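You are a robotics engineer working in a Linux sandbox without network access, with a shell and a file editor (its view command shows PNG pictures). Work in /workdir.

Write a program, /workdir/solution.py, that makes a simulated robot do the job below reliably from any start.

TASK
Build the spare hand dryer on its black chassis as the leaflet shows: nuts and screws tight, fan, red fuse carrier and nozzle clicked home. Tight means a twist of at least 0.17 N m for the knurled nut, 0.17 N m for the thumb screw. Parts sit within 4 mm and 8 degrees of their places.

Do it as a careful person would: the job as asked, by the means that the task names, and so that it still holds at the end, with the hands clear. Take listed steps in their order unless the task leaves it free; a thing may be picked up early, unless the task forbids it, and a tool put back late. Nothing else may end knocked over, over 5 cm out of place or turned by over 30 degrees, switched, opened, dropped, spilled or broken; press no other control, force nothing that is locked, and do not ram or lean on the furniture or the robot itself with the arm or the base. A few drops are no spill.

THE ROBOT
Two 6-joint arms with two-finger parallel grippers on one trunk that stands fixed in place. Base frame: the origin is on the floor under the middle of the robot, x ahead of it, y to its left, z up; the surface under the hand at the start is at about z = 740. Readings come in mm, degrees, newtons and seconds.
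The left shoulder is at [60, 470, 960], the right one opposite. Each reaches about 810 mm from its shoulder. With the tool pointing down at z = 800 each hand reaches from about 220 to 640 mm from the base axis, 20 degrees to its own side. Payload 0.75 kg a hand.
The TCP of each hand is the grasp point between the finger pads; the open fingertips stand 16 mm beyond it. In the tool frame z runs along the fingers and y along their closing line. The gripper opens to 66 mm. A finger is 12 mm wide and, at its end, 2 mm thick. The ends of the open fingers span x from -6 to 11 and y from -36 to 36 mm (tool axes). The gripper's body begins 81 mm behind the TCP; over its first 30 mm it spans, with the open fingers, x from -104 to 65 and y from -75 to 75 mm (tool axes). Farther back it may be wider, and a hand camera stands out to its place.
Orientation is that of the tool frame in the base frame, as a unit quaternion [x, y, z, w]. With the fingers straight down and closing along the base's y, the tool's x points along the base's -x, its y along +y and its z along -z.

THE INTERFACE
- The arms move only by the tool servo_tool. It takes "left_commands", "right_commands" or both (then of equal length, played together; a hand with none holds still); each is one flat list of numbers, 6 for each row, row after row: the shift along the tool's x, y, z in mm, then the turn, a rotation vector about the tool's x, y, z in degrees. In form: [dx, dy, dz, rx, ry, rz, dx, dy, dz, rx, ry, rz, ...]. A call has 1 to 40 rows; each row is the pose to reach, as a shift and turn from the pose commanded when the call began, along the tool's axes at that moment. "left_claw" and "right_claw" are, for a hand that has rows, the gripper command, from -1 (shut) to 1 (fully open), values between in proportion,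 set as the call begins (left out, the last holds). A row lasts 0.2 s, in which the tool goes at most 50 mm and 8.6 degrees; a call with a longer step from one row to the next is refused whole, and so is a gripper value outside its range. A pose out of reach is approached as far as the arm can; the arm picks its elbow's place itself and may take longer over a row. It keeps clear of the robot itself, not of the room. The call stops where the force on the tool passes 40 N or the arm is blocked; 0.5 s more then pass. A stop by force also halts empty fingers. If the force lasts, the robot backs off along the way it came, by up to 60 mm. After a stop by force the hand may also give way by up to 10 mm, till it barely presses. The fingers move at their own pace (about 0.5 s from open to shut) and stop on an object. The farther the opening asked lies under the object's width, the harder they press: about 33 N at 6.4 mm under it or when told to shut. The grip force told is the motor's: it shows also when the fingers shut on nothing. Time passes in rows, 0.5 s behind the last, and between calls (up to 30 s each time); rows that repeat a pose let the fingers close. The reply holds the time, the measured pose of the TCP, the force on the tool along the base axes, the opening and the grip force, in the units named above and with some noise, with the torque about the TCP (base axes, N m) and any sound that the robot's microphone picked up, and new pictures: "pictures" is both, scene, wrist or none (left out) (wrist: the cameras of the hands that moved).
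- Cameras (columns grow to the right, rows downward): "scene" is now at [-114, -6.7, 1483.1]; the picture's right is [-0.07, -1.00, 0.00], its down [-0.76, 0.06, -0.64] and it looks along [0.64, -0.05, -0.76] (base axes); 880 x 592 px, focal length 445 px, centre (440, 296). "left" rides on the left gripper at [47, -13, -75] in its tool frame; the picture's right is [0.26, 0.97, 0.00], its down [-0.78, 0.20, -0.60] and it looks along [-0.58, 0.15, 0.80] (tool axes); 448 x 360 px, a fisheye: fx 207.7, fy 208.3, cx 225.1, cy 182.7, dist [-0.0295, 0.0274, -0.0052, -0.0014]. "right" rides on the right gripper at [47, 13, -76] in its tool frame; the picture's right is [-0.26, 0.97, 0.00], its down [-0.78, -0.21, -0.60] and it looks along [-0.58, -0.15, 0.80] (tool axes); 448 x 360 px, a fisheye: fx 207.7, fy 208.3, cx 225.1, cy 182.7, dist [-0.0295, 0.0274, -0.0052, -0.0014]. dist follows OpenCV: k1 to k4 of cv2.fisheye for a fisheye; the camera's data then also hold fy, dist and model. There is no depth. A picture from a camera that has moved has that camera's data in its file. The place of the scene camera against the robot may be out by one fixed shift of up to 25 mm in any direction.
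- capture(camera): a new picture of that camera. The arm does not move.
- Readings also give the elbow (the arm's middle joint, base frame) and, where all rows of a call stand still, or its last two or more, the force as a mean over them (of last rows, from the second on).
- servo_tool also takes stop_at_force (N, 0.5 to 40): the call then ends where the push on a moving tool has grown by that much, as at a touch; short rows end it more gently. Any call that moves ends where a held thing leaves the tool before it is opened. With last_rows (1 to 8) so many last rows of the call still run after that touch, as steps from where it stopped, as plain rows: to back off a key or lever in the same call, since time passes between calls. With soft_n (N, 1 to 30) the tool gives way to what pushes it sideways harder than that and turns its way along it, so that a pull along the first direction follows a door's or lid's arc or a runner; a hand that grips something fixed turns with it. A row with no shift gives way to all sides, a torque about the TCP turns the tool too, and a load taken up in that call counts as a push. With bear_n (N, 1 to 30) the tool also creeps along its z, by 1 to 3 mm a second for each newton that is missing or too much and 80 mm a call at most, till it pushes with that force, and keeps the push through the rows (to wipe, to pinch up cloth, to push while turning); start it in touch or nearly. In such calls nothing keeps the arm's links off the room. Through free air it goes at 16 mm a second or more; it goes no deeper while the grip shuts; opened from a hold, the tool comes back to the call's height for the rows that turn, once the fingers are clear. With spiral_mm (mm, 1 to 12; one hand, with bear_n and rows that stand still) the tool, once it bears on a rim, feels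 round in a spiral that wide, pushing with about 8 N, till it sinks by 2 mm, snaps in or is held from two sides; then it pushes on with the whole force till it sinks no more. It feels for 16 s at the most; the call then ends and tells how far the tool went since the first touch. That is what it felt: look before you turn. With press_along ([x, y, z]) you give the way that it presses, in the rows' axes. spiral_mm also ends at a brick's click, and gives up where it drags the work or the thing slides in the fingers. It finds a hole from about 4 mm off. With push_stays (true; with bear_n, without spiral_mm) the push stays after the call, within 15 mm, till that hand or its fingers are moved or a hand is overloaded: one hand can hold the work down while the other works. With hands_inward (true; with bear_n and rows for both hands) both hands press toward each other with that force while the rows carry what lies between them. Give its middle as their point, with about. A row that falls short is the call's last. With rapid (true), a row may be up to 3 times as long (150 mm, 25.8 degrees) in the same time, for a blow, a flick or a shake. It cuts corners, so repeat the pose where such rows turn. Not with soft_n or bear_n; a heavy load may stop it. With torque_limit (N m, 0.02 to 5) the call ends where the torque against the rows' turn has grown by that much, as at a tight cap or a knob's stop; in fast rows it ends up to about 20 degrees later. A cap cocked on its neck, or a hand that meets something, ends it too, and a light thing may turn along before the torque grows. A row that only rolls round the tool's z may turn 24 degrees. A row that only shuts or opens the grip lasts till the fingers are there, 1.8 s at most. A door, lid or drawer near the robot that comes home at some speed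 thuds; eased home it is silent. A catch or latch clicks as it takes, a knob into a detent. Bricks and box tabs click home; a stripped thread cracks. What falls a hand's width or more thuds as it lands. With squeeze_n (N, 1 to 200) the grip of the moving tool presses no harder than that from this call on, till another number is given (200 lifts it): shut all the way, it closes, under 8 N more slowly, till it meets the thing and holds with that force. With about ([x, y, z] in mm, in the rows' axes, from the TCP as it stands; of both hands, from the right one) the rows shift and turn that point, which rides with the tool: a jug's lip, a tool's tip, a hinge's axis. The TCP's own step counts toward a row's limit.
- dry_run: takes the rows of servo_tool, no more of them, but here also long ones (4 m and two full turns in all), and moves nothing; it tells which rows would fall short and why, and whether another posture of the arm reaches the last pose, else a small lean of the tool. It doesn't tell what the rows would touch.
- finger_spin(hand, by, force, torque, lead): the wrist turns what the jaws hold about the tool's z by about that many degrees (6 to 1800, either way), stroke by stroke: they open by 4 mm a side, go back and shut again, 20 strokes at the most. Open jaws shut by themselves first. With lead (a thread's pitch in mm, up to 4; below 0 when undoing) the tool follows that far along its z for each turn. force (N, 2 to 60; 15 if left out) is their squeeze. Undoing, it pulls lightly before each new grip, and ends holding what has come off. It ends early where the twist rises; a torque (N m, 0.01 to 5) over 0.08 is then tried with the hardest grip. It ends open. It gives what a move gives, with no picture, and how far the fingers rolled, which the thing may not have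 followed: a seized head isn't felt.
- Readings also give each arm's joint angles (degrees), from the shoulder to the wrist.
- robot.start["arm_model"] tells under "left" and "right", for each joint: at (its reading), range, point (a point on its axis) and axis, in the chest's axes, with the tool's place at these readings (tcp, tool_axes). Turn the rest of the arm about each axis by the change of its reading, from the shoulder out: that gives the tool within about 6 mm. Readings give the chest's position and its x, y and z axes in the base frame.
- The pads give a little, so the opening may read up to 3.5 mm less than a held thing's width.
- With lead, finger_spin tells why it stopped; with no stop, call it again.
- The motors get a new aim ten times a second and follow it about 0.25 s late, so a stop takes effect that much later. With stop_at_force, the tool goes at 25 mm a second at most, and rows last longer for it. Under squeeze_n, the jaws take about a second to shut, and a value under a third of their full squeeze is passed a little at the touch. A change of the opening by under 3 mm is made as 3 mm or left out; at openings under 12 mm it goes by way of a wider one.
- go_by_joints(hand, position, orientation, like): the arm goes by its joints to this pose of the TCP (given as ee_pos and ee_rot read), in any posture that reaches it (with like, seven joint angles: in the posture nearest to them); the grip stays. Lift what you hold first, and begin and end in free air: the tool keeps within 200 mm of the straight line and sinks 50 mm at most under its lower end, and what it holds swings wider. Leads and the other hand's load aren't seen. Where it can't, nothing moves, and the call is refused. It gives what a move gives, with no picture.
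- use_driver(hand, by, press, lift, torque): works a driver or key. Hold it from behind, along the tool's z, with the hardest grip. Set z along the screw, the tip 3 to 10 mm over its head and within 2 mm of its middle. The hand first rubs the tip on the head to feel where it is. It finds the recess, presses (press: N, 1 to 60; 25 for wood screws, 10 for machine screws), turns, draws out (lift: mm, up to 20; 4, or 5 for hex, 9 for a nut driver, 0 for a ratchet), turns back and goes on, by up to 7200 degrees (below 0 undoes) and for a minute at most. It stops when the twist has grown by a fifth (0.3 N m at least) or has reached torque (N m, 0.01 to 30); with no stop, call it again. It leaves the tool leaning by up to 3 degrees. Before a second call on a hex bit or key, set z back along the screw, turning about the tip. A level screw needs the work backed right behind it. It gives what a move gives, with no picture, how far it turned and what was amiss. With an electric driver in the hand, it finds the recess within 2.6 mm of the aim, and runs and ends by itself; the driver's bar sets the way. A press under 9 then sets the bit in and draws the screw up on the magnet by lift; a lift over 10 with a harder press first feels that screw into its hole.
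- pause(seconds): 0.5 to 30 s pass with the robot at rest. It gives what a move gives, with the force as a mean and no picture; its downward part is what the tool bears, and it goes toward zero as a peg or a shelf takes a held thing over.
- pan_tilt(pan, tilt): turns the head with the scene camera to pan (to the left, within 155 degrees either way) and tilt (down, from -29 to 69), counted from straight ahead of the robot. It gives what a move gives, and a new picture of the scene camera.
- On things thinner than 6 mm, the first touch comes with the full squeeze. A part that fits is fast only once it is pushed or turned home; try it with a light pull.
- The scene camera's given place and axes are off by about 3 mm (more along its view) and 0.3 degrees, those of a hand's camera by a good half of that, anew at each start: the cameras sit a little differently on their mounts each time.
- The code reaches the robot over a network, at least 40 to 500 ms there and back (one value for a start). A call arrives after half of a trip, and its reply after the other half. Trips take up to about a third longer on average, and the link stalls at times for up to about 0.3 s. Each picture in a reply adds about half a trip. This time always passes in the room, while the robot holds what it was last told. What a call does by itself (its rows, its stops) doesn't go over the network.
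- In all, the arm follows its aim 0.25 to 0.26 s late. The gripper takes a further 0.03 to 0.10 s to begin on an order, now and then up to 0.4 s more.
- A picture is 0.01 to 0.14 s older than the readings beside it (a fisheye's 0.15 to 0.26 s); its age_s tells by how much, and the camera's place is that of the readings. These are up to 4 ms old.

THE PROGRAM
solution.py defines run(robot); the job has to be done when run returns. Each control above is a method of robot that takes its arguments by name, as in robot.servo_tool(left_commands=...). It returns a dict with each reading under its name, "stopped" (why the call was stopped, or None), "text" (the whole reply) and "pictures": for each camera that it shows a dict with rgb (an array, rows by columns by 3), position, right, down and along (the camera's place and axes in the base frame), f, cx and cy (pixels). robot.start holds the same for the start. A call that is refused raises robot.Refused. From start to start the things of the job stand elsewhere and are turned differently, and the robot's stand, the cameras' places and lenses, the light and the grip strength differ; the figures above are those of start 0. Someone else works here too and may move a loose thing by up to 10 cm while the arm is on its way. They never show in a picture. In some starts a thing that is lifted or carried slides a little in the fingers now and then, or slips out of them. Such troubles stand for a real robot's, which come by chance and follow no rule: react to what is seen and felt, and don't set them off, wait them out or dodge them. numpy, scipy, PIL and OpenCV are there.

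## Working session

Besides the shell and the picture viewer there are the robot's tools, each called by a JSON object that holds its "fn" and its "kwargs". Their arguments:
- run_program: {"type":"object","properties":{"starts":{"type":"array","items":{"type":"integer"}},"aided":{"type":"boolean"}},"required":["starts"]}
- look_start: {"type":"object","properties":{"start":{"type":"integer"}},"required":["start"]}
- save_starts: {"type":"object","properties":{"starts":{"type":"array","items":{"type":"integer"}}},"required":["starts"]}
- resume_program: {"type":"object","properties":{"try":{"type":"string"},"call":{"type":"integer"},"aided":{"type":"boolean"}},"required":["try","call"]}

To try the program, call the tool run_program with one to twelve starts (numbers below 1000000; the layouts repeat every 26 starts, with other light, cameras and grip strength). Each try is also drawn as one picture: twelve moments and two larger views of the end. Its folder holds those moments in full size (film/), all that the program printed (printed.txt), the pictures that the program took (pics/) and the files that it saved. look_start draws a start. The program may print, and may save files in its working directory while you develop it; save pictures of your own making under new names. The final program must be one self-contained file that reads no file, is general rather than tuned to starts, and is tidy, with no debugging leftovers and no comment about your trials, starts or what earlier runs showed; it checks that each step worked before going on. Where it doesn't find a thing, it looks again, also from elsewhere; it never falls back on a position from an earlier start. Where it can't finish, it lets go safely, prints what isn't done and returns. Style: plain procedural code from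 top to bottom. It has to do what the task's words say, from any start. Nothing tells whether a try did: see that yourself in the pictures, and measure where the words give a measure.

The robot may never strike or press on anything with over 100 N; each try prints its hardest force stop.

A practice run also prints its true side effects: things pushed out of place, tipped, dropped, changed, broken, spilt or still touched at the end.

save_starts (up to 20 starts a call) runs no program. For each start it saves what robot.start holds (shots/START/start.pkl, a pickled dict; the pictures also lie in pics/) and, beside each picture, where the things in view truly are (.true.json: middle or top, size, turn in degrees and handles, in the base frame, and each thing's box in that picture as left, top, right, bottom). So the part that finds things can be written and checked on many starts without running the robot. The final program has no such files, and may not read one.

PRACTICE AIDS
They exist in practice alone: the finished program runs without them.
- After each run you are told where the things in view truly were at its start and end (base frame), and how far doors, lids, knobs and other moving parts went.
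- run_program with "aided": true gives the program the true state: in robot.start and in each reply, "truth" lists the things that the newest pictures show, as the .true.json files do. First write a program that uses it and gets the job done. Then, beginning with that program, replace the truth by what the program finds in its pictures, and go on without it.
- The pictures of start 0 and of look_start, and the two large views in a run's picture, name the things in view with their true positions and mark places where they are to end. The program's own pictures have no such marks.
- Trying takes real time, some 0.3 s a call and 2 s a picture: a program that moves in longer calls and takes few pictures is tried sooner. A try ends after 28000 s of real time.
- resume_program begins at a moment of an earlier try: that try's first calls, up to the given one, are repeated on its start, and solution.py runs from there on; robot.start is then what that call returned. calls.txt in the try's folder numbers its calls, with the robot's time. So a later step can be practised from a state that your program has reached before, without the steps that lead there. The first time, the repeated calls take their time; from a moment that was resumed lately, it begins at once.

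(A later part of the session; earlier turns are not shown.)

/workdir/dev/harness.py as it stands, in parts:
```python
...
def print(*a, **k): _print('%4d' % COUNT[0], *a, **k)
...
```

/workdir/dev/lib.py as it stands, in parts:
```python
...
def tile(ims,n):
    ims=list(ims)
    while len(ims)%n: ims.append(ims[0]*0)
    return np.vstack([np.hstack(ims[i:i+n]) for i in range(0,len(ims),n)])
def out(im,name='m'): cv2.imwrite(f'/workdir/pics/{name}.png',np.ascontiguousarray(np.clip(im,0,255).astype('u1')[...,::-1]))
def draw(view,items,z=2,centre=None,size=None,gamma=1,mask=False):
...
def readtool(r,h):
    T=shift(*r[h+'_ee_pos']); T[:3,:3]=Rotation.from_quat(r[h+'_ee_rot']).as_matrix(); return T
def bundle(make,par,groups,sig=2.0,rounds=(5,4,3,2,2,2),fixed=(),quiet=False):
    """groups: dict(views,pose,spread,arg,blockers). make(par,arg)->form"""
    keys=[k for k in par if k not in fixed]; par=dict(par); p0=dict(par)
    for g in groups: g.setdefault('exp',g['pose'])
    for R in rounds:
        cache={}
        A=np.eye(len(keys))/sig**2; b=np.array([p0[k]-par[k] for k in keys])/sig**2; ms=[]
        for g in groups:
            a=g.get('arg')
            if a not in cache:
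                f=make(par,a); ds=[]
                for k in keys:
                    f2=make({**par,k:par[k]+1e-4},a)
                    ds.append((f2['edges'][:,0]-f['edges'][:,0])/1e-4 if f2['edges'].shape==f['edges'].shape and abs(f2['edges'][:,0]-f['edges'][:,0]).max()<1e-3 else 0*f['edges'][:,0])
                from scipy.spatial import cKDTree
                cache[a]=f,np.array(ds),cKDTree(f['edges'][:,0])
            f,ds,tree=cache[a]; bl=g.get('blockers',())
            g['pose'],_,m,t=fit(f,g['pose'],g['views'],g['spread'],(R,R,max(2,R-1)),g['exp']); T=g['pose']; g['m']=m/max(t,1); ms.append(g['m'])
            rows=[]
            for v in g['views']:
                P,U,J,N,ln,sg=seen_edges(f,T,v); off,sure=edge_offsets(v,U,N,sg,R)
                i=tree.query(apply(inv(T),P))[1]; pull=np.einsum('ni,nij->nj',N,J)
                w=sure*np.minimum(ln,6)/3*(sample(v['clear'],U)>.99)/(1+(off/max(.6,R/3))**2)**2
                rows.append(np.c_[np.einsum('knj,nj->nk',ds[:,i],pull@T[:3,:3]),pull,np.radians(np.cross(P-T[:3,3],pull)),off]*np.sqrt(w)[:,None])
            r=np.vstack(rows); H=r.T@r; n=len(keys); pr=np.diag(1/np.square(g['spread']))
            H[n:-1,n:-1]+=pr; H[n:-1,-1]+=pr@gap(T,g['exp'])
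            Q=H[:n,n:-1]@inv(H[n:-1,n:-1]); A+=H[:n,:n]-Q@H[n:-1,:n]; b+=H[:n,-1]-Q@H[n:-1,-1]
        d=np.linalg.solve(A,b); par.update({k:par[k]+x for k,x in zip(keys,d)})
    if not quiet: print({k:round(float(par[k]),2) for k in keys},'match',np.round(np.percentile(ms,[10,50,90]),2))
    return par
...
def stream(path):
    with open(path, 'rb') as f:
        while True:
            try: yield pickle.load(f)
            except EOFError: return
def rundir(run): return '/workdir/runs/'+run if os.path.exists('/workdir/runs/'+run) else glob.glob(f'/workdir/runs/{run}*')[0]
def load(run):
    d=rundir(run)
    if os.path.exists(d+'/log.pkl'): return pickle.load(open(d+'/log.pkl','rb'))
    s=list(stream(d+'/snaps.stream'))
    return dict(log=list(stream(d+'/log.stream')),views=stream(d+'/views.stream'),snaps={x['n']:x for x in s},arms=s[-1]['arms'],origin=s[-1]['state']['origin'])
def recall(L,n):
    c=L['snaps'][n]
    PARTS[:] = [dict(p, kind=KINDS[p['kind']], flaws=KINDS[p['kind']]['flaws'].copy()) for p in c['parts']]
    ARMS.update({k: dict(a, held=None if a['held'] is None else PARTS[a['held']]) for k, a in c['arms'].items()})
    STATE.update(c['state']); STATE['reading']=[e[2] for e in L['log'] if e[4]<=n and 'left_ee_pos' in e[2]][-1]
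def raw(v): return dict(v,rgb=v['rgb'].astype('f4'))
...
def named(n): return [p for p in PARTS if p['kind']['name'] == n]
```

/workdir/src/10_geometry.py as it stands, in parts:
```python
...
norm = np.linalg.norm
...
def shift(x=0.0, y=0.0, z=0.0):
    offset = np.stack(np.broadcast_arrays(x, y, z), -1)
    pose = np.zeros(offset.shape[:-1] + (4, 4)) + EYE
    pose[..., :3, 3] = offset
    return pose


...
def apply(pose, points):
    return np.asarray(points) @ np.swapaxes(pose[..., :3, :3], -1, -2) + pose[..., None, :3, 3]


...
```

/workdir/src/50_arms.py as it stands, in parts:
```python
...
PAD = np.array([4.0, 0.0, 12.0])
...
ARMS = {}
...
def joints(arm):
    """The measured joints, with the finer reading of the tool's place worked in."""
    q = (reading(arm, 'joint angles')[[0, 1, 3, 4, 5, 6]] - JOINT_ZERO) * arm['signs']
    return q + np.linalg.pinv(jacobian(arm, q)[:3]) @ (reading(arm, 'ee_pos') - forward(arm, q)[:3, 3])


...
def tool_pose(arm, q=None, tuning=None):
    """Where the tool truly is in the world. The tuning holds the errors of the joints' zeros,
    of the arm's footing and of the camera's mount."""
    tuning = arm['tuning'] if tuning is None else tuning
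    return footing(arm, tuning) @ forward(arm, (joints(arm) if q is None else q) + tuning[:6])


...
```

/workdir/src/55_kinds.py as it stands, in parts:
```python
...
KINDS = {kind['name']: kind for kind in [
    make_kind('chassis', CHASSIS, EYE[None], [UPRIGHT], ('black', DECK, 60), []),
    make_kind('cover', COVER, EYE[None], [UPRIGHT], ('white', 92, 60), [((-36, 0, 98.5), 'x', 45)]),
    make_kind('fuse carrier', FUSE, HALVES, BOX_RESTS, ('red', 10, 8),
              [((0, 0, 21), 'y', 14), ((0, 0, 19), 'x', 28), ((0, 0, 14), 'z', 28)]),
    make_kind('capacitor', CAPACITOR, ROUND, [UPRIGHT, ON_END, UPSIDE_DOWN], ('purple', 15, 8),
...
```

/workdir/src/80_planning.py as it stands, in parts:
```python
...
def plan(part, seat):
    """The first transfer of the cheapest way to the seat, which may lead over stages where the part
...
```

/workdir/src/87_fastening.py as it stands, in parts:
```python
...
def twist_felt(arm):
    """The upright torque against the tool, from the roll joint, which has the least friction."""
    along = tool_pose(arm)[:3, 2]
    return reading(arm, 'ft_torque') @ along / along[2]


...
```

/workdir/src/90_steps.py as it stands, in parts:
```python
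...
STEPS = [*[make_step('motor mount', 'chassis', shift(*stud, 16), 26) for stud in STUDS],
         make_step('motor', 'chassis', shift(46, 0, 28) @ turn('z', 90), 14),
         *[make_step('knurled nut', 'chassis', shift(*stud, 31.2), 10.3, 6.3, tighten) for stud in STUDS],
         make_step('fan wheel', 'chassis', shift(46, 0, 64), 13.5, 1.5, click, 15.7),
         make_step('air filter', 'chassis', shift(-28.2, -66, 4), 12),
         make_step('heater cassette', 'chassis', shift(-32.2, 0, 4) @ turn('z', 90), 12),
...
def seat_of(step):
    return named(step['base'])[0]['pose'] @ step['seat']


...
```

```bash
cd /workdir; cat > dev/j.py <<'E'
exec(open('/workdir/dev/lib.py').read())
L=load(sys.argv[1]); h=sys.argv[2]; a,b=int(sys.argv[3]),int(sys.argv[4]); last=None
for c,kw,r,t,n in L['log']:
    if 'left_ee_pos' not in r or not a-1<=n<=b: continue
    recall(L,n); arm=ARMS[h]; q=joints(arm); T=tool_pose(arm,q); tq=np.array(r[h+'_ft_torque'])
    rows=np.reshape(kw.get(h+'_commands',np.zeros(6)),(-1,6))
    print(n,'%4.1fs'%t,len(rows),'pad',apply(T,PAD)[0].round(1),'q',q.round(1),'lag',(arm['command']+arm['sag']-q).round(1),'F',np.array(r[h+'_wrist_force']).round(),'T',tq,'Tt',tq@T[:3,:3],r[h+'_opening'],r['stopped'] or '')
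E
python3 dev/j.py 037 right 526 566; python3 dev/j.py 037 right 620 640
```

```text
525  2.1s 14 pad [ 85.7  65.3 129.6] q [ 34.8 -22.5  30.8  30.5  42.4 -43.8] lag [-0.3  0.8  0.2  0.1 -0.1 -0.2] F [-16. -10.   0.] T [ 0.09 -0.12  0.01] Tt [ 0.04 -0.13 -0.06] 33.6 
526  1.0s 5 pad [ 84.4  70.7 129.2] q [ 35.  -21.7  29.6  31.3  42.6 -44.3] lag [ 0.2  0.7  0.5  0.1 -0.3 -0.3] F [ 1. -0.  4.] T [-0.12  0.14  0.02] Tt [-0.07  0.17  0.04] 33.6 
527  1.5s 2 pad [ 84.3  70.8 128.8] q [ 35.1 -21.7  29.6  31.3  42.6 -44.3] lag [ 0.2  0.7  0.5  0.1 -0.3 -0.3] F [ 0. -0.  3.] T [-0.1   0.13  0.02] Tt [-0.07  0.15  0.04] 33.6 
528  1.1s 4 pad [ 86.2  71.6 112. ] q [ 34.9 -20.   29.8  32.9  41.1 -46.6] lag [-0.3  0.8  0.5  0.2 -0.2 -0.5] F [0. 1. 3.] T [-0.13  0.16  0.  ] Tt [-0.06  0.18  0.07] 33.6 
529  1.0s 4 pad [ 85.8  70.9 108.5] q [ 34.9 -19.8  30.   33.   41.  -47. ] lag [-0.3  0.8  0.4  0.2 -0.1 -0.3] F [2. 2. 4.] T [-0.06  0.15  0.02] Tt [-0.09  0.12  0.07] 33.6 
530 18.4s 12 pad [ 86.9  69.2 108.2] q [ 46.6 -20.1  30.4 -29.8  40.6  46.8] lag [ 0.7  1.2 -0.6 -1.1  0.8  1.1] F [ -9. -14.   1.] T [ 0.28 -0.21  0.22] Tt [-0.31 -0.28 -0.01] 22.4 
531 12.2s 12 pad [ 83.7  70.1 105.5] q [ 34.8 -19.8  30.3  33.2  41.3 -47.4] lag [-0.3  0.8 -0.2  0.1  0.1 -0.2] F [-12.  -6.   2.] T [-0.09  0.12  0.  ] Tt [-0.05  0.13  0.05] 34.6 
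532  1.2s 4 pad [ 85.6  70.2 107.2] q [ 34.8 -20.   30.7  33.4  40.5 -47.2] lag [-0.3 -0.8  0.1 -0.1  0.1  0.1] F [20. 15. -4.] T [-0.13  0.1   0.04] Tt [-0.05  0.16 -0.  ] 34.6 
533 19.1s 12 pad [ 86.3  69.1 107. ] q [ 46.7 -20.1  30.8 -30.3  40.4  47.4] lag [ 0.6  1.3 -0.9 -0.7  0.9  0.5] F [-10. -15.   1.] T [ 0.2  -0.02  0.16] Tt [-0.25 -0.07  0.02] 22.4 
534 13.5s 12 pad [ 84.9  69.9 107.1] q [ 34.8 -20.1  30.8  33.4  40.7 -47.5] lag [-0.3  1.  -0.6  0.1  0.1 -0.2] F [-18. -11.   2.] T [ 0.02 -0.08 -0.14] Tt [ 0.14 -0.05  0.05] 33.6 
535 18.3s 12 pad [ 85.9  68.9 107.4] q [ 46.7 -20.5  31.5 -30.6  39.8  47.6] lag [ 0.6  1.6 -1.7 -0.4  1.5  0.3] F [ -9. -12.   2.] T [0.07 0.05 0.15] Tt [-0.16  0.03 -0.05] 22.4 
536 10.7s 12 pad [ 83.7  69.5 106.1] q [ 34.9 -20.3  31.1  32.9  40.7 -47.1] lag [-0.3  0.8 -0.2  0.1  0.1 -0.2] F [-18. -11.   2.] T [-0.07 -0.08 -0.15] Tt [0.18 0.03 0.04] 34.6 
537  1.3s 2 pad [ 83.9  69.5 106.2] q [ 34.9 -20.2  31.   32.9  40.7 -47.1] lag [-0.3  0.8 -0.1  0.1  0.1 -0.2] F [-17. -10.   3.] T [ 0.01 -0.06 -0.11] Tt [ 0.11 -0.03  0.04] 34.6 
538  1.4s 4 pad [ 85.4  72.2 105.4] q [ 34.8 -19.   28.9  33.4  41.7 -48. ] lag [-0.3  0.7 -0.1  0.1  0.1 -0.1] F [-20. -12.   1.] T [ 0.11 -0.13 -0.05] Tt [ 0.09 -0.15 -0.02] 34.6 
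539 17.9s 12 pad [ 87.8  69.7 105.6] q [ 46.6 -19.7  30.1 -29.6  40.3  46.2] lag [ 0.7  1.  -0.5 -0.8  0.7  0.8] F [-11. -14.   1.] T [ 0.21 -0.1   0.12] Tt [-0.21 -0.16  0.04] 22.4 
540  6.4s 12 pad [ 86.1  72.1 106.4] q [ 34.7 -18.9  28.7  33.8  41.9 -48.2] lag [-0.3  0.8 -0.2  0.1  0.1 -0.2] F [-4. -2.  2.] T [-0.06  0.05 -0.04] Tt [0.01 0.07 0.04] 34.6 
541 19.3s 12 pad [ 87.7  69.7 106.3] q [ 46.6 -19.5  29.6 -29.5  40.8  46.5] lag [ 0.7  0.9  0.  -0.9  0.1  0.5] F [ -7. -10.   0.] T [ 0.16 -0.05  0.14] Tt [-0.2  -0.09 -0.  ] 22.4 
542  8.8s 12 pad [ 84.5  71.2 106.6] q [ 34.8 -19.4  29.4  33.3  41.8 -47.4] lag [-0.3  0.8 -0.2  0.1  0.1 -0.2] F [-18. -11.   1.] T [ 0.06 -0.08 -0.13] Tt [ 0.13 -0.09  0.06] 33.6 
543 16.7s 12 pad [ 86.9  69.8 106.3] q [ 46.7 -19.5  29.5 -29.4  41.2  45.7] lag [ 0.6  0.8  0.2 -1.  -0.3  1.3] F [-14. -18.   4.] T [ 0.15 -0.05  0.16] Tt [-0.2  -0.09 -0.02] 22.4 
544  8.2s 12 pad [ 85.3  71.9 105.3] q [ 34.8 -19.2  29.3  33.5  41.4 -48.2] lag [-0.3  0.8 -0.2  0.1  0.1 -0.2] F [-18. -11.   3.] T [-0.05  0.03 -0.09] Tt [0.06 0.06 0.07] 34.6 
545  1.1s 2 pad [ 85.4  72.1 105.4] q [ 34.8 -19.2  29.3  33.6  41.4 -48.3] lag [-0.3  0.8 -0.1  0.   0.1 -0.1] F [-16.  -9.   3.] T [-0.01 -0.02 -0.11] Tt [0.09 0.   0.06] 34.6 
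546 17.3s 12 pad [ 87.5  70.  105.5] q [ 46.7 -19.   28.6 -29.2  41.7  46.4] lag [ 0.6  0.6  0.6 -1.1 -0.7  0.4] F [-14. -18.   2.] T [0.31 0.05 0.14] Tt [-0.32 -0.04  0.12] 22.4 
547  7.6s 12 pad [ 85.4  72.7 106.1] q [ 34.9 -18.7  28.   33.   42.4 -47. ] lag [-0.3  0.8 -0.2  0.1  0.1 -0.2] F [-19. -11.   2.] T [ 0.01 -0.06 -0.14] Tt [ 0.13 -0.03  0.06] 34.6 
548 20.6s 12 pad [ 87.7  70.3 106.1] q [ 46.6 -19.5  29.8 -29.7  40.5  46.3] lag [ 0.7  1.2 -0.6 -0.6  0.5  0.5] F [-12. -16.   2.] T [0.19 0.05 0.17] Tt [-0.26 -0.01  0.02] 22.4 
549  8.2s 12 pad [ 86.   71.7 105.4] q [ 34.7 -18.8  28.4  33.4  42.1 -48. ] lag [-0.3  0.8 -0.2  0.1  0.1 -0.2] F [-19. -11.   0.] T [ 0.   -0.11 -0.13] Tt [ 0.16 -0.04  0.02] 34.6 
550 17.8s 12 pad [ 87.3  70.4 105.3] q [ 46.8 -19.2  29.3 -29.9  41.1  46.7] lag [ 0.6  0.9 -0.1 -0.4 -0.1  0.1] F [-14. -17.   3.] T [0.23 0.12 0.15] Tt [-0.29  0.05  0.07] 22.4 
551 11.2s 12 pad [ 86.3  72.8 105. ] q [ 34.9 -18.7  28.3  33.1  41.8 -47.3] lag [-0.3  0.8 -0.2  0.1  0.1 -0.2] F [-18. -11.   3.] T [ 0.01 -0.1  -0.13] Tt [ 0.15 -0.05  0.03] 33.6 
552  1.2s 2 pad [ 86.4  72.8 105.1] q [ 34.9 -18.7  28.3  33.1  41.7 -47.3] lag [-0.3  0.8 -0.2  0.1  0.1 -0.2] F [-17. -11.   3.] T [-0.02 -0.08 -0.14] Tt [ 0.16 -0.01  0.04] 33.6 
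553 18.1s 12 pad [ 88.1  70.6 105.4] q [ 46.5 -19.5  29.8 -29.2  40.2  45.7] lag [ 0.8  1.3 -0.9 -1.   0.9  1. ] F [-10. -13.   2.] T [0.1  0.   0.17] Tt [-0.19 -0.03 -0.05] 22.4 
554  9.4s 12 pad [ 85.3  74.3 105.7] q [ 34.9 -18.4  27.8  33.3  42.3 -47.8] lag [-0.3  0.8 -0.2  0.1  0.1 -0.2] F [-18. -10.   2.] T [ 0.   -0.09 -0.12] Tt [ 0.14 -0.03  0.03] 34.6 
555 16.4s 12 pad [ 88.5  71.1 106.2] q [ 46.5 -19.2  29.  -28.9  40.8  45.7] lag [ 0.8  1.  -0.  -1.3  0.3  1. ] F [ -9. -15.   2.] T [ 0.31 -0.08  0.18] Tt [-0.32 -0.16  0.06] 22.4 
556  7.4s 12 pad [ 85.2  72.5 104.9] q [ 34.8 -18.7  28.3  33.3  42.2 -47.5] lag [-0.3  0.8 -0.2  0.1  0.1 -0.2] F [-8. -5.  3.] T [-0.09  0.13  0.  ] Tt [-0.06  0.13  0.06] 34.6 
557 20.7s 12 pad [ 87.6  70.8 105.3] q [ 46.5 -19.5  29.7 -29.   40.4  45.6] lag [ 0.8  1.3 -0.7 -1.3  0.6  1.1] F [-14. -16.   3.] T [0.25 0.03 0.14] Tt [-0.27 -0.04  0.07] 22.4 
558  8.3s 12 pad [ 85.5  72.  104.2] q [ 34.7 -18.7  28.5  33.7  42.  -48.1] lag [-0.3  0.8 -0.2  0.1  0.1 -0.2] F [-18. -11.   1.] T [ 0.03 -0.09 -0.15] Tt [ 0.16 -0.06  0.06] 34.6 
559  1.1s 2 pad [ 85.6  72.1 104.3] q [ 34.7 -18.7  28.5  33.8  42.  -48.1] lag [-0.3  0.8 -0.2  0.   0.1 -0.2] F [-17. -10.   2.] T [-0.02 -0.07 -0.12] Tt [ 0.14 -0.01  0.03] 34.6 
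560  1.1s 4 pad [ 84.6  74.7 103.8] q [ 35.  -18.5  28.3  33.3  41.8 -47.5] lag [ 0.2  0.9 -0.4 -0.1  0.3  0.2] F [-17. -13.   2.] T [-0.05  0.12  0.16] Tt [-0.18  0.09 -0.05] 34.6 
561 15.7s 12 pad [ 88.   71.2 103.8] q [ 46.8 -18.8  28.8 -29.9  41.1  46.6] lag [ 0.6  0.8 -0.1 -0.2  0.   0. ] F [-13. -18.   1.] T [0.34 0.06 0.13] Tt [-0.33 -0.04  0.15] 22.4 
562  8.1s 12 pad [ 86.7  74.4 105.4] q [ 35.  -18.2  27.5  32.9  42.1 -47. ] lag [-0.3  0.8 -0.2  0.1  0.1 -0.2] F [-20. -12.   2.] T [ 0.11  0.03 -0.15] Tt [ 0.06 -0.09  0.16] 34.6 
563 15.8s 12 pad [ 89.7  71.8 105.4] q [ 46.4 -19.   29.  -29.   40.1  45.1] lag [ 0.9  1.1 -0.4 -1.2  1.   1.5] F [-10. -14.   1.] T [ 0.15 -0.07  0.18] Tt [-0.21 -0.11 -0.04] 22.4 
564 10.6s 12 pad [ 85.9  74.1 104. ] q [ 34.9 -18.2  27.6  33.1  42.2 -47.7] lag [-0.3  0.8 -0.2  0.1  0.1 -0.2] F [-7. -2.  2.] T [-0.12  0.07 -0.03] Tt [0.01 0.14 0.03] 34.6 
565 18.3s 12 pad [ 88.2  71.4 104. ] q [ 46.6 -18.9  28.8 -29.1  40.9  45.8] lag [ 0.8  0.9 -0.1 -1.1  0.2  0.8] F [-11. -18.   3.] T [ 0.23 -0.02  0.15] Tt [-0.26 -0.08  0.04] 22.4 
566 14.0s 12 pad [ 85.6  73.3 103.9] q [ 34.9 -18.4  27.9  33.1  42.2 -47.3] lag [-0.3  0.8 -0.2  0.1  0.1 -0.2] F [-18. -12.   2.] T [ 0.01 -0.09 -0.13] Tt [ 0.15 -0.05  0.04] 33.6 
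619 16.5s 8 pad [ 88.8  73.7 101.9] q [ 46.7 -18.2  28.  -29.3  40.8  45.3] lag [ 0.7  1.1 -0.4 -0.6  0.5  0.9] F [-12. -16.   2.] T [ 0.19 -0.01  0.18] Tt [-0.25 -0.07 -0.  ] 22.4 
620 17.4s 12 pad [ 85.9  75.9 101.6] q [ 35.  -17.8  27.3  33.4  41.8 -47.8] lag [-0.3  0.8 -0.2  0.1  0.1 -0.2] F [-18. -13.   3.] T [ 0.03 -0.05 -0.14] Tt [ 0.12 -0.05  0.07] 34.6 
621  1.3s 2 pad [ 86.   75.9 101.6] q [ 35.  -17.7  27.3  33.4  41.9 -47.8] lag [-0.3  0.8 -0.1  0.1  0.1 -0.2] F [-17. -12.   2.] T [ 0.03 -0.08 -0.13] Tt [ 0.14 -0.06  0.05] 34.6 
622 10.6s 7 pad [ 87.1  75.5 101.3] q [ 38.3 -22.   35.3  18.7  31.6 -24.3] lag [ 0.5 -1.1  1.1 -0.6 -1.5  1. ] F [15.  9. -1.] T [-0.3   0.53  0.23] Tt [-0.33  0.56  0.  ] 22.4 
623 13.6s 8 pad [ 88.7  73.9 101.5] q [ 46.9 -17.1  25.6 -29.   43.   45.9] lag [ 0.5  0.5  0.9 -1.  -1.   0.5] F [-17. -20.   5.] T [0.37 0.04 0.16] Tt [-0.37 -0.06  0.14] 22.4 
624 15.5s 12 pad [ 87.6  76.4 101.5] q [ 35.  -16.9  25.5  32.7  42.8 -46.5] lag [-0.3  0.8  0.4  0.1  0.1 -0.2] F [-19. -12.   2.] T [ 0.01 -0.09 -0.16] Tt [ 0.17 -0.05  0.06] 34.6 
625 12.4s 7 pad [ 87.8  75.9 101.4] q [ 38.5 -21.9  35.2  18.   31.3 -23.5] lag [ 0.4 -1.1  1.2  0.1 -1.3  0.1] F [17. 10. -2.] T [-0.08  0.45  0.21] Tt [-0.36  0.34  0.06] 22.4 
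626 15.7s 8 pad [ 89.8  73.9 101.5] q [ 46.9 -17.1  25.8 -29.5  42.5  45.8] lag [ 0.6  0.5  0.7 -0.5 -0.6  0.6] F [-16. -20.   1.] T [ 0.26 -0.08  0.14] Tt [-0.26 -0.15  0.06] 22.4 
627  8.6s 12 pad [ 89.2  78.6 105.7] q [ 35.2 -17.1  25.3  32.5  42.2 -46.9] lag [-0.3  0.7 -0.2  0.1  0.1 -0.2] F [6. 5. 2.] T [-0.12  0.13  0.  ] Tt [-0.05  0.16  0.05] 34.6 
628  3.1s 4 pad [ 87.   76.1 101.5] q [ 35.  -17.2  26.   32.8  42.6 -46.7] lag [-0.3 -0.8  0.3  0.1 -0.   0.2] F [22. 15. -3.] T [-0.1   0.02  0.03] Tt [-0.01  0.1  -0.04] 34.6 
629 14.2s 7 pad [ 87.4  75.3 101.1] q [ 38.4 -22.3  36.3  18.7  30.3 -23.9] lag [ 0.4 -0.7  0.1 -0.6 -0.3  0.5] F [18. 11.  1.] T [-0.23  0.26  0.16] Tt [-0.16  0.34 -0.07] 22.4 
630 15.7s 8 pad [ 88.6  74.  101.5] q [ 46.9 -17.7  27.  -29.7  41.7  46.5] lag [ 0.5  1.1 -0.5 -0.3  0.2 -0.1] F [-13. -17.   5.] T [0.15 0.12 0.16] Tt [-0.24  0.07  0.01] 22.4 
631 21.8s 12 pad [ 87.   75.8 101.4] q [ 35.  -17.5  26.7  32.8  42.1 -46.9] lag [-0.3  0.8 -0.2  0.1  0.1 -0.2] F [-17. -10.   3.] T [ 0.02 -0.1  -0.13] Tt [ 0.15 -0.06  0.03] 34.6 
632  7.2s 2 pad [ 86.7  75.6 101.4] q [ 35.  -17.4  26.6  32.8  42.4 -46.9] lag [-0.3  0.8 -0.1  0.1 -0.2 -0.2] F [-16. -10.   3.] T [ 0.   -0.09 -0.13] Tt [ 0.15 -0.04  0.03] 34.6 
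633 11.9s 4 pad [ 88.3  76.2 101. ] q [ 34.9 -16.6  25.1  32.7  43.1 -46.9] lag [-0.3  0.9 -0.4 -0.1  0.2  0.4] F [-19. -14.   2.] T [ 0.07 -0.12  0.02] Tt [ 0.04 -0.11 -0.07] 34.6 
634 15.0s 7 pad [ 88.5  76.  101. ] q [ 38.3 -21.5  34.5  18.8  31.9 -24.5] lag [ 0.5 -1.   1.  -0.3 -1.4  0.6] F [15.  9.  1.] T [-0.22  0.18  0.19] Tt [-0.14  0.28 -0.13] 22.4 
635 14.5s 8 pad [ 90.7  74.4 101.3] q [ 46.8 -17.   25.6 -29.1  42.2  45.8] lag [ 0.6  0.8  0.2 -0.4 -0.2 -0.1] F [-14. -17.   4.] T [0.27 0.04 0.13] Tt [-0.28 -0.04  0.1 ] 22.4 
636 20.1s 12 pad [ 88.8  76.7 101.3] q [ 35.  -16.2  24.1  32.1  43.6 -46.2] lag [-0.3  0.8 -0.2  0.1  0.1 -0.2] F [-19. -11.   2.] T [ 0.02 -0.12 -0.16] Tt [ 0.19 -0.07  0.04] 34.2 
637 15.7s 7 pad [ 88.8  76.3 100.9] q [ 38.4 -21.9  35.6  18.9  30.5 -24.2] lag [ 0.4 -0.6 -0.  -0.4  0.1  0.3] F [16. 10. -2.] T [-0.02  0.2   0.2 ] Tt [-0.24  0.14 -0.04] 22.4 
638 14.3s 8 pad [ 90.6  74.5 101.3] q [ 46.7 -17.1  25.9 -28.8  41.9  44.8] lag [ 0.6  0.9 -0.1 -0.7  0.   0.9] F [-11. -15.   4.] T [ 0.06 -0.05  0.16] Tt [-0.14 -0.06 -0.08] 22.4 
639 18.4s 12 pad [ 87.8  77.8 101.5] q [ 35.  -16.5  24.8  33.2  43.1 -47.2] lag [-0.3  0.8 -0.2  0.1  0.1 -0.2] F [-19. -12.   4.] T [-0.02 -0.14 -0.15] Tt [ 0.2  -0.04  0.01] 34.2 
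640 15.0s 7 pad [ 88.8  76.7 101.2] q [ 38.4 -21.6  34.7  18.5  31.4 -23.8] lag [ 0.3 -1.   0.9 -0.  -0.9 -0.1] F [16. 11. -2.] T [0.01 0.13 0.16] Tt [-0.19  0.07 -0.04] 22.4 
```

```bash
cd /workdir; cat > dev/w2.py <<'E'
exec(open('/workdir/dev/lib.py').read())
run=sys.argv[1]; calls=eval(sys.argv[2]); names=sys.argv[3].split(',') if len(sys.argv)>3 else []; z=float(sys.argv[4]) if len(sys.argv)>4 else 1.15
vs=[v for v in stream(rundir(run)+'/views.stream') if not calls or v['call'] in calls]; ims=[]
if not calls: print([(v['call'],v['tag']) for v in vs]); sys.exit()
for v in vs:
    v=raw(v); v['blockers']=[]; items=[(KINDS[n]['form'],p) for n,p in v['parts'] if p is not None and (n in names or 'all' in names)]
    if v['tag']=='scene': im=cv2.resize(draw(v,items,1.5,gamma=.8),(515,414),interpolation=cv2.INTER_AREA) if len(vs)>1 else draw(v,items,1.6,gamma=.8)
    else: im=draw(v,items,z,gamma=.8) if z<1.3 else draw(v,items,z,apply(v['tool'],PAD+(0,0,8))[0],(515,414),.8)
    cv2.putText(im,'%d %s'%(v['call'],v['tag']),(3,14),0,.5,(255,255,0)); ims.append(im)
out(tile(ims,min(3,len(ims))))
E
python3 dev/w2.py 037 "[514,527,559,591,621,632]" "cover,thumb screw" 1.15
```

```text
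(no output)
```

View /workdir/pics/m.png

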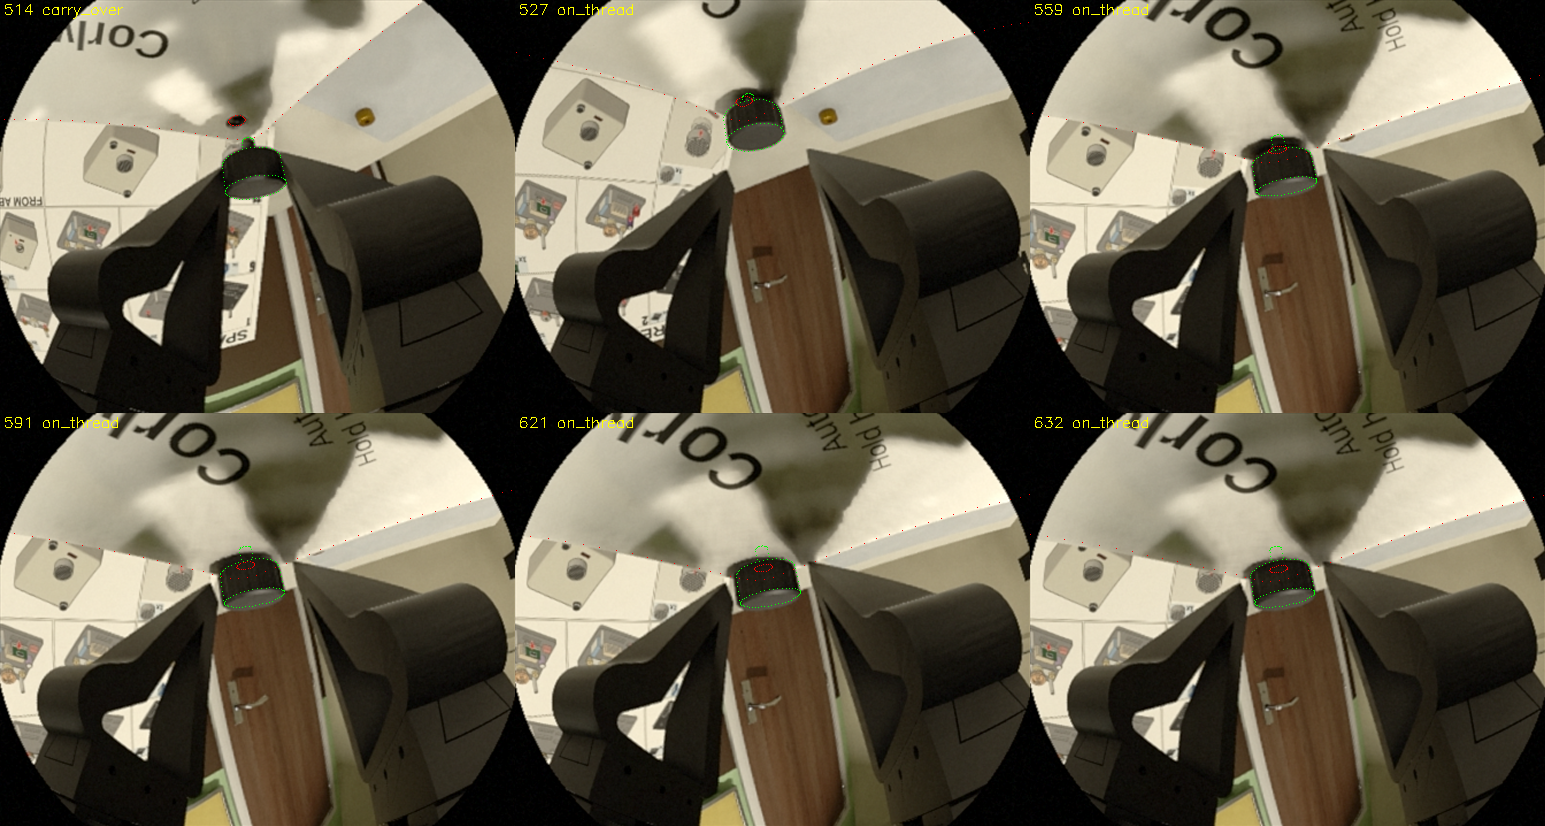

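```bash
cd /workdir; cat > dev/m1.py <<'E'
import resource,time
rss=lambda: resource.getrusage(resource.RUSAGE_SELF).ru_maxrss//1024
t=time.time()
exec(open('/workdir/dev/lib.py').read()); print('import',rss(),time.time()-t)
L=load('037'); recall(L,502)
for st in (STEPS[12],STEPS[14]):
    p=named(st['name'])[0]; t=time.time(); print(plan(p,seat_of(st))[0],rss(),time.time()-t)
p=named('knurled nut')[0]; t=time.time(); print(plan(p,shift(500,0,0))[0],rss(),time.time()-t)
E
python3 dev/m1.py
cat > dev/tw.py <<'E'
exec(open('/workdir/dev/lib.py').read())
L=load(sys.argv[1]); h=sys.argv[2]
for c,kw,r,t,n in L['log']:
    if 'left_ee_pos' not in r or kw.get(h+'_claw')!=-1 or len(kw[h+'_commands'])<30: continue
    recall(L,n); arm=ARMS[h]; T=tool_pose(arm); tq=np.array(r[h+'_ft_torque']); F=np.array(r[h+'_wrist_force'])
    print(n,len(kw[h+'_commands'])//6,'Tz %.2f axis %.2f roll %.2f'%(tq[2],(tq-np.cross(T[:3,:3]@PAD/1000,F))[2],twist_felt(arm)),end=' | ')
E
python3 dev/tw.py 037 right
```

```text
import 853 2.576185703277588
92.32795086575129 853 1.1930489540100098
9.72060936156442 853 0.07114458084106445
10014.854290753587 853 1.2655065059661865
530 12 Tz 0.22 axis 0.28 roll 0.01 | 533 12 Tz 0.16 axis 0.22 roll -0.03 | 535 12 Tz 0.15 axis 0.20 roll 0.07 | 539 12 Tz 0.12 axis 0.17 roll -0.05 | 541 12 Tz 0.14 axis 0.18 roll 0.00 | 543 12 Tz 0.16 axis 0.23 roll 0.03 | 546 12 Tz 0.14 axis 0.21 roll -0.17 | 548 12 Tz 0.17 axis 0.24 roll -0.03 | 550 12 Tz 0.15 axis 0.22 roll -0.10 | 553 12 Tz 0.17 axis 0.22 roll 0.07 | 555 12 Tz 0.18 axis 0.24 roll -0.09 | 557 12 Tz 0.14 axis 0.20 roll -0.11 | 561 12 Tz 0.13 axis 0.20 roll -0.21 | 563 12 Tz 0.18 axis 0.24 roll 0.06 | 565 12 Tz 0.15 axis 0.22 roll -0.06 | 568 12 Tz 0.12 axis 0.19 roll -0.05 | 570 12 Tz 0.08 axis 0.15 roll -0.17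 | 572 12 Tz 0.09 axis 0.15 roll -0.17 | 575 12 Tz 0.13 axis 0.20 roll -0.20 | 579 12 Tz 0.15 axis 0.21 roll -0.06 | 581 12 Tz 0.04 axis 0.11 roll -0.07 | 584 12 Tz 0.14 axis 0.20 roll 0.02 | 586 12 Tz 0.14 axis 0.21 roll -0.00 | 588 7 Tz 0.17 axis 0.21 roll -0.08 | 589 8 Tz 0.17 axis 0.24 roll -0.07 | 592 7 Tz 0.18 axis 0.22 roll -0.01 | 593 8 Tz 0.18 axis 0.21 roll 0.14 | 595 7 Tz 0.17 axis 0.21 roll 0.06 | 596 8 Tz 0.16 axis 0.23 roll -0.14 | 598 7 Tz 0.13 axis 0.17 roll -0.13 | 599 8 Tz 0.15 axis 0.20 roll -0.09 | 602 7 Tz 0.19 axis 0.24 roll -0.02 | 603 8 Tz 0.10 axis 0.18 roll -0.12 | 605 7 Tz 0.16 axis 0.20 roll 0.20 | 606 8 Tz 0.07 axis 0.10 roll 0.14 | 608 7 Tz 0.25 axis 0.29 roll -0.10 | 609 8 Tz 0.15 axis 0.23 roll -0.08 | 612 7 Tz 0.15 axis 0.19 roll 0.08 | 613 8 Tz 0.17 axis 0.24 roll -0.10 | 615 7 Tz 0.23 axis 0.27 roll -0.02 | 616 8 Tz -0.01 axis -0.02 roll -0.01 | 618 7 Tz 0.12 axis 0.16 roll 0.08 | 619 8 Tz 0.18 axis 0.25 roll 0.00 | 622 7 Tz 0.23 axis 0.27 roll -0.00 | 623 8 Tz 0.16 axis 0.24 roll -0.20 | 625 7 Tz 0.21 axis 0.25 roll -0.09 | 626 8 Tz 0.14 axis 0.22 roll -0.09 | 629 7 Tz 0.16 axis 0.20 roll 0.10 | 630 8 Tz 0.16 axis 0.23 roll -0.02 | 634 7 Tz 0.19 axis 0.22 roll 0.18 | 635 8 Tz 0.13 axis 0.20 roll -0.14 | 637 7 Tz 0.20 axis 0.24 roll 0.05 | 638 8 Tz 0.16 axis 0.22 roll 0.12 | 640 7 Tz 0.16 axis 0.20 roll 0.05 | 
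```

```bash
cd /workdir; cat > dev/tw.py <<'E'
exec(open('/workdir/dev/lib.py').read())
L=load(sys.argv[1]); h=sys.argv[2]; s=''; claw=1
for e in L['log']:
    c,kw,r,t=e[:4]
    if 'left_ee_pos' not in r or h+'_commands' not in kw: continue
    claw=kw.get(h+'_claw',claw); rows=np.reshape(kw[h+'_commands'],(-1,6))
    T=readtool(r,h); tq=np.array(r[h+'_ft_torque']); F=np.array(r[h+'_wrist_force']); a=norm(rows[-1,3:])
    if a>8 and norm(rows[-1,:3])<25: s+='%s%+d:%.2f(%.2f) '%('G' if claw==-1 else 'o',a*np.sign(rows[-1,5]),(tq-np.cross(T[:3,:3]@PAD/1000,F))[2],tq@T[:3,2]/T[2,2])
print(s)
E
for r in 037 028 029 030 031 035; do echo $r; python3 dev/tw.py $r right; done
```

```text
037
G+16:0.14(0.15) G+16:0.16(0.10) o-35:-0.05(0.08) G+46:0.27(0.02) o-46:-0.05(-0.07) o-46:-0.21(-0.07) G+46:0.20(0.06) o-46:-0.22(-0.04) G+47:0.17(-0.05) o-47:-0.06(-0.06) G+47:0.18(0.00) o-46:-0.20(-0.08) G+46:0.22(0.03) o-46:-0.16(-0.10) G+47:0.21(-0.18) o-47:-0.21(-0.09) G+46:0.23(-0.04) o-46:-0.21(-0.02) G+46:0.21(-0.12) o-46:-0.20(-0.04) G+46:0.22(0.07) o-46:-0.19(-0.03) G+47:0.24(-0.09) o-46:-0.03(-0.09) G+46:0.20(-0.11) o-46:-0.22(-0.07) G+47:0.20(-0.23) o-46:-0.23(-0.23) G+46:0.23(0.06) o-46:-0.06(-0.04) G+47:0.22(-0.07) o-46:-0.20(-0.05) G+46:0.18(-0.05) o-46:-0.20(-0.03) G+46:0.14(-0.19) o-46:-0.22(-0.08) G+46:0.15(-0.18) o-46:-0.14(-0.08) G+46:0.19(-0.22) o-46:-0.27(-0.29) o-47:-0.03(-0.03) G+46:0.11(-0.06) o-46:0.00(-0.07) G+47:0.20(0.01) o-46:-0.09(-0.02) G+47:0.21(-0.01) o-47:-0.25(-0.07) G+14:0.22(-0.10) o-46:-0.20(-0.06) G+13:0.22(-0.02) o-46:-0.21(-0.08) G+14:0.21(0.05) G+33:0.22(-0.15) o-47:-0.12(-0.02) G+14:0.18(-0.15) o-46:-0.24(-0.06) G+13:0.24(-0.04) o-46:-0.23(-0.06) G+14:0.20(0.21) G+33:0.10(0.13) o-47:-0.21(-0.06) G+14:0.29(-0.12) G+32:0.22(-0.09) o-47:-0.20(-0.14)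 G+14:0.19(0.08) G+33:0.23(-0.11) o-47:-0.20(-0.07) G+14:0.27(-0.03) o-46:-0.20(-0.04) G+14:0.17(0.08) o-46:-0.21(-0.10) G+14:0.27(-0.02) G+33:0.23(-0.21) o-47:-0.23(-0.08) G+14:0.25(-0.12) o-47:0.02(-0.07) G+14:0.20(0.10) G+32:0.22(-0.03) o-47:-0.20(-0.04) G+14:0.23(0.18) G+33:0.19(-0.15) o-47:-0.23(-0.05) G+14:0.24(0.04) o-47:-0.23(-0.00) G+14:0.20(0.04) 
028
o-31:-0.17(-0.18) G+98:0.14(0.14) o-98:-0.08(-0.06) G+98:0.14(0.09) o-98:-0.11(-0.09) G+98:0.08(0.07) o-98:-0.10(-0.07) G+98:0.10(0.04) o-98:-0.10(-0.07) G+98:0.11(0.10) o-98:-0.11(-0.08) G+98:0.13(0.08) o-98:-0.12(-0.10) G+98:0.14(0.08) o-98:-0.08(-0.05) G+98:0.07(0.10) o-98:-0.09(-0.07) G+98:0.11(0.13) o-98:-0.10(-0.12) G+98:0.10(0.04) o-98:-0.10(-0.07) 
029
o-37:-0.20(-0.20) G+108:0.13(0.04) o-108:-0.10(-0.11) G+108:0.11(0.01) o-108:-0.10(-0.05) G+107:0.17(0.12) o-108:-0.09(-0.11) G+108:0.15(0.10) o-108:-0.13(-0.09) G+108:0.15(0.07) o-108:-0.08(-0.02) G+108:0.13(0.09) o-108:-0.11(-0.11) G+108:0.12(0.03) o-108:-0.14(-0.10) G+108:0.14(0.02) o-108:-0.10(-0.05) G+108:0.13(0.08) o-108:-0.10(-0.03) G+108:0.19(0.15) o-108:-0.12(-0.16) G+108:0.12(0.00) o-108:-0.14(-0.09) G+108:0.17(0.12) o-108:-0.11(-0.06) G+108:0.14(0.09) o-108:-0.14(-0.10) G+108:0.17(0.17) o-108:-0.14(-0.12) G+108:0.14(0.02) o-108:-0.11(-0.08) G+108:0.12(0.06) o-108:-0.09(-0.08) G+108:-0.00(0.01) o-108:-0.14(-0.11) G+107:0.10(0.04) o-107:-0.13(-0.08) G+108:0.13(0.08) o-108:-0.13(-0.09) G+108:0.27(0.22) o-108:-0.03(-0.08) G+108:-0.17(-0.11) 
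030
o-37:-0.20(-0.20) G+108:0.13(0.10) o-108:-0.13(-0.08) G+107:0.18(0.14) o-108:-0.12(-0.08) G+108:0.14(0.08) o-108:-0.10(-0.06) G+108:0.16(0.09) o-108:-0.14(-0.09) G+107:0.13(0.06) o-108:-0.15(-0.10) G+107:0.14(0.08) o-108:-0.14(-0.09) G+108:0.14(0.08) o-108:-0.16(-0.13) G+108:0.14(0.12) o-107:-0.08(-0.10) G+108:0.17(0.13) o-108:-0.14(-0.09) G+108:0.14(0.04) o-108:-0.05(-0.10) G+108:0.00(-0.02) o-108:-0.12(-0.11) G+108:0.11(0.06) o-108:-0.12(-0.07) G+108:0.14(0.06) o-108:-0.12(-0.12) G+108:0.13(0.03) o-108:-0.11(-0.07) G+108:0.12(0.06) o-108:-0.15(-0.09) G+108:0.12(0.02) o-108:-0.10(-0.07) G+108:0.15(0.18) o-108:-0.12(-0.10) G+108:0.10(0.04) o-108:-0.12(-0.08) G+108:0.15(0.08) o-108:-0.06(-0.10) G+14:0.18(0.05) G+14:0.18(0.04) G+14:0.15(-0.01) G+14:0.11(0.06) o-108:-0.11(-0.12) o-108:-0.22(-0.18) 
031
G+108:-0.34(-0.30) G+10:0.48(0.40) G-68:-0.06(-0.07) o-19:-0.12(-0.06) G+108:0.24(0.17) o-29:-0.07(-0.08) G+10:0.42(0.45) G-69:-0.17(-0.07) o-19:-0.11(-0.07) G+107:0.25(0.18) o-29:-0.11(-0.07) G+10:0.44(0.41) G-68:-0.18(-0.07) o-19:-0.06(-0.00) G+108:0.24(0.22) o-29:-0.11(-0.08) G+9:0.44(0.39) G-68:-0.18(-0.07) o-19:-0.14(-0.08) G+108:0.19(0.16) o-29:-0.10(-0.08) G+9:0.44(0.41) G-69:-0.17(-0.05) o-19:-0.17(-0.13) G+108:-0.16(-0.06) o+38:0.07(0.06) G+10:0.25(0.11) G-68:-0.17(-0.05) o-19:-0.11(-0.06) 
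035
G-179:0.17(0.15) o+179:-0.09(-0.07) G-179:0.09(0.09) o+179:-0.14(-0.12) G-179:0.12(0.11) o+179:-0.18(-0.17) G-179:0.18(0.16) o+179:-0.15(-0.13) G-179:0.16(0.14) o+179:-0.13(-0.11) G-179:0.13(0.14) o+179:-0.15(-0.14) G-179:0.15(0.14) o+179:-0.12(-0.11) G-179:0.15(0.12) o+179:-0.14(-0.11) G-179:0.14(0.13) o+179:-0.12(-0.10) G-179:0.11(0.10) o+179:-0.12(-0.10) G-179:0.22(0.20) o+179:-0.18(-0.17) G-179:0.33(0.32) o+179:-0.13(-0.12) G-179:-0.11(-0.11) o-147:-0.65(-0.63) 
```

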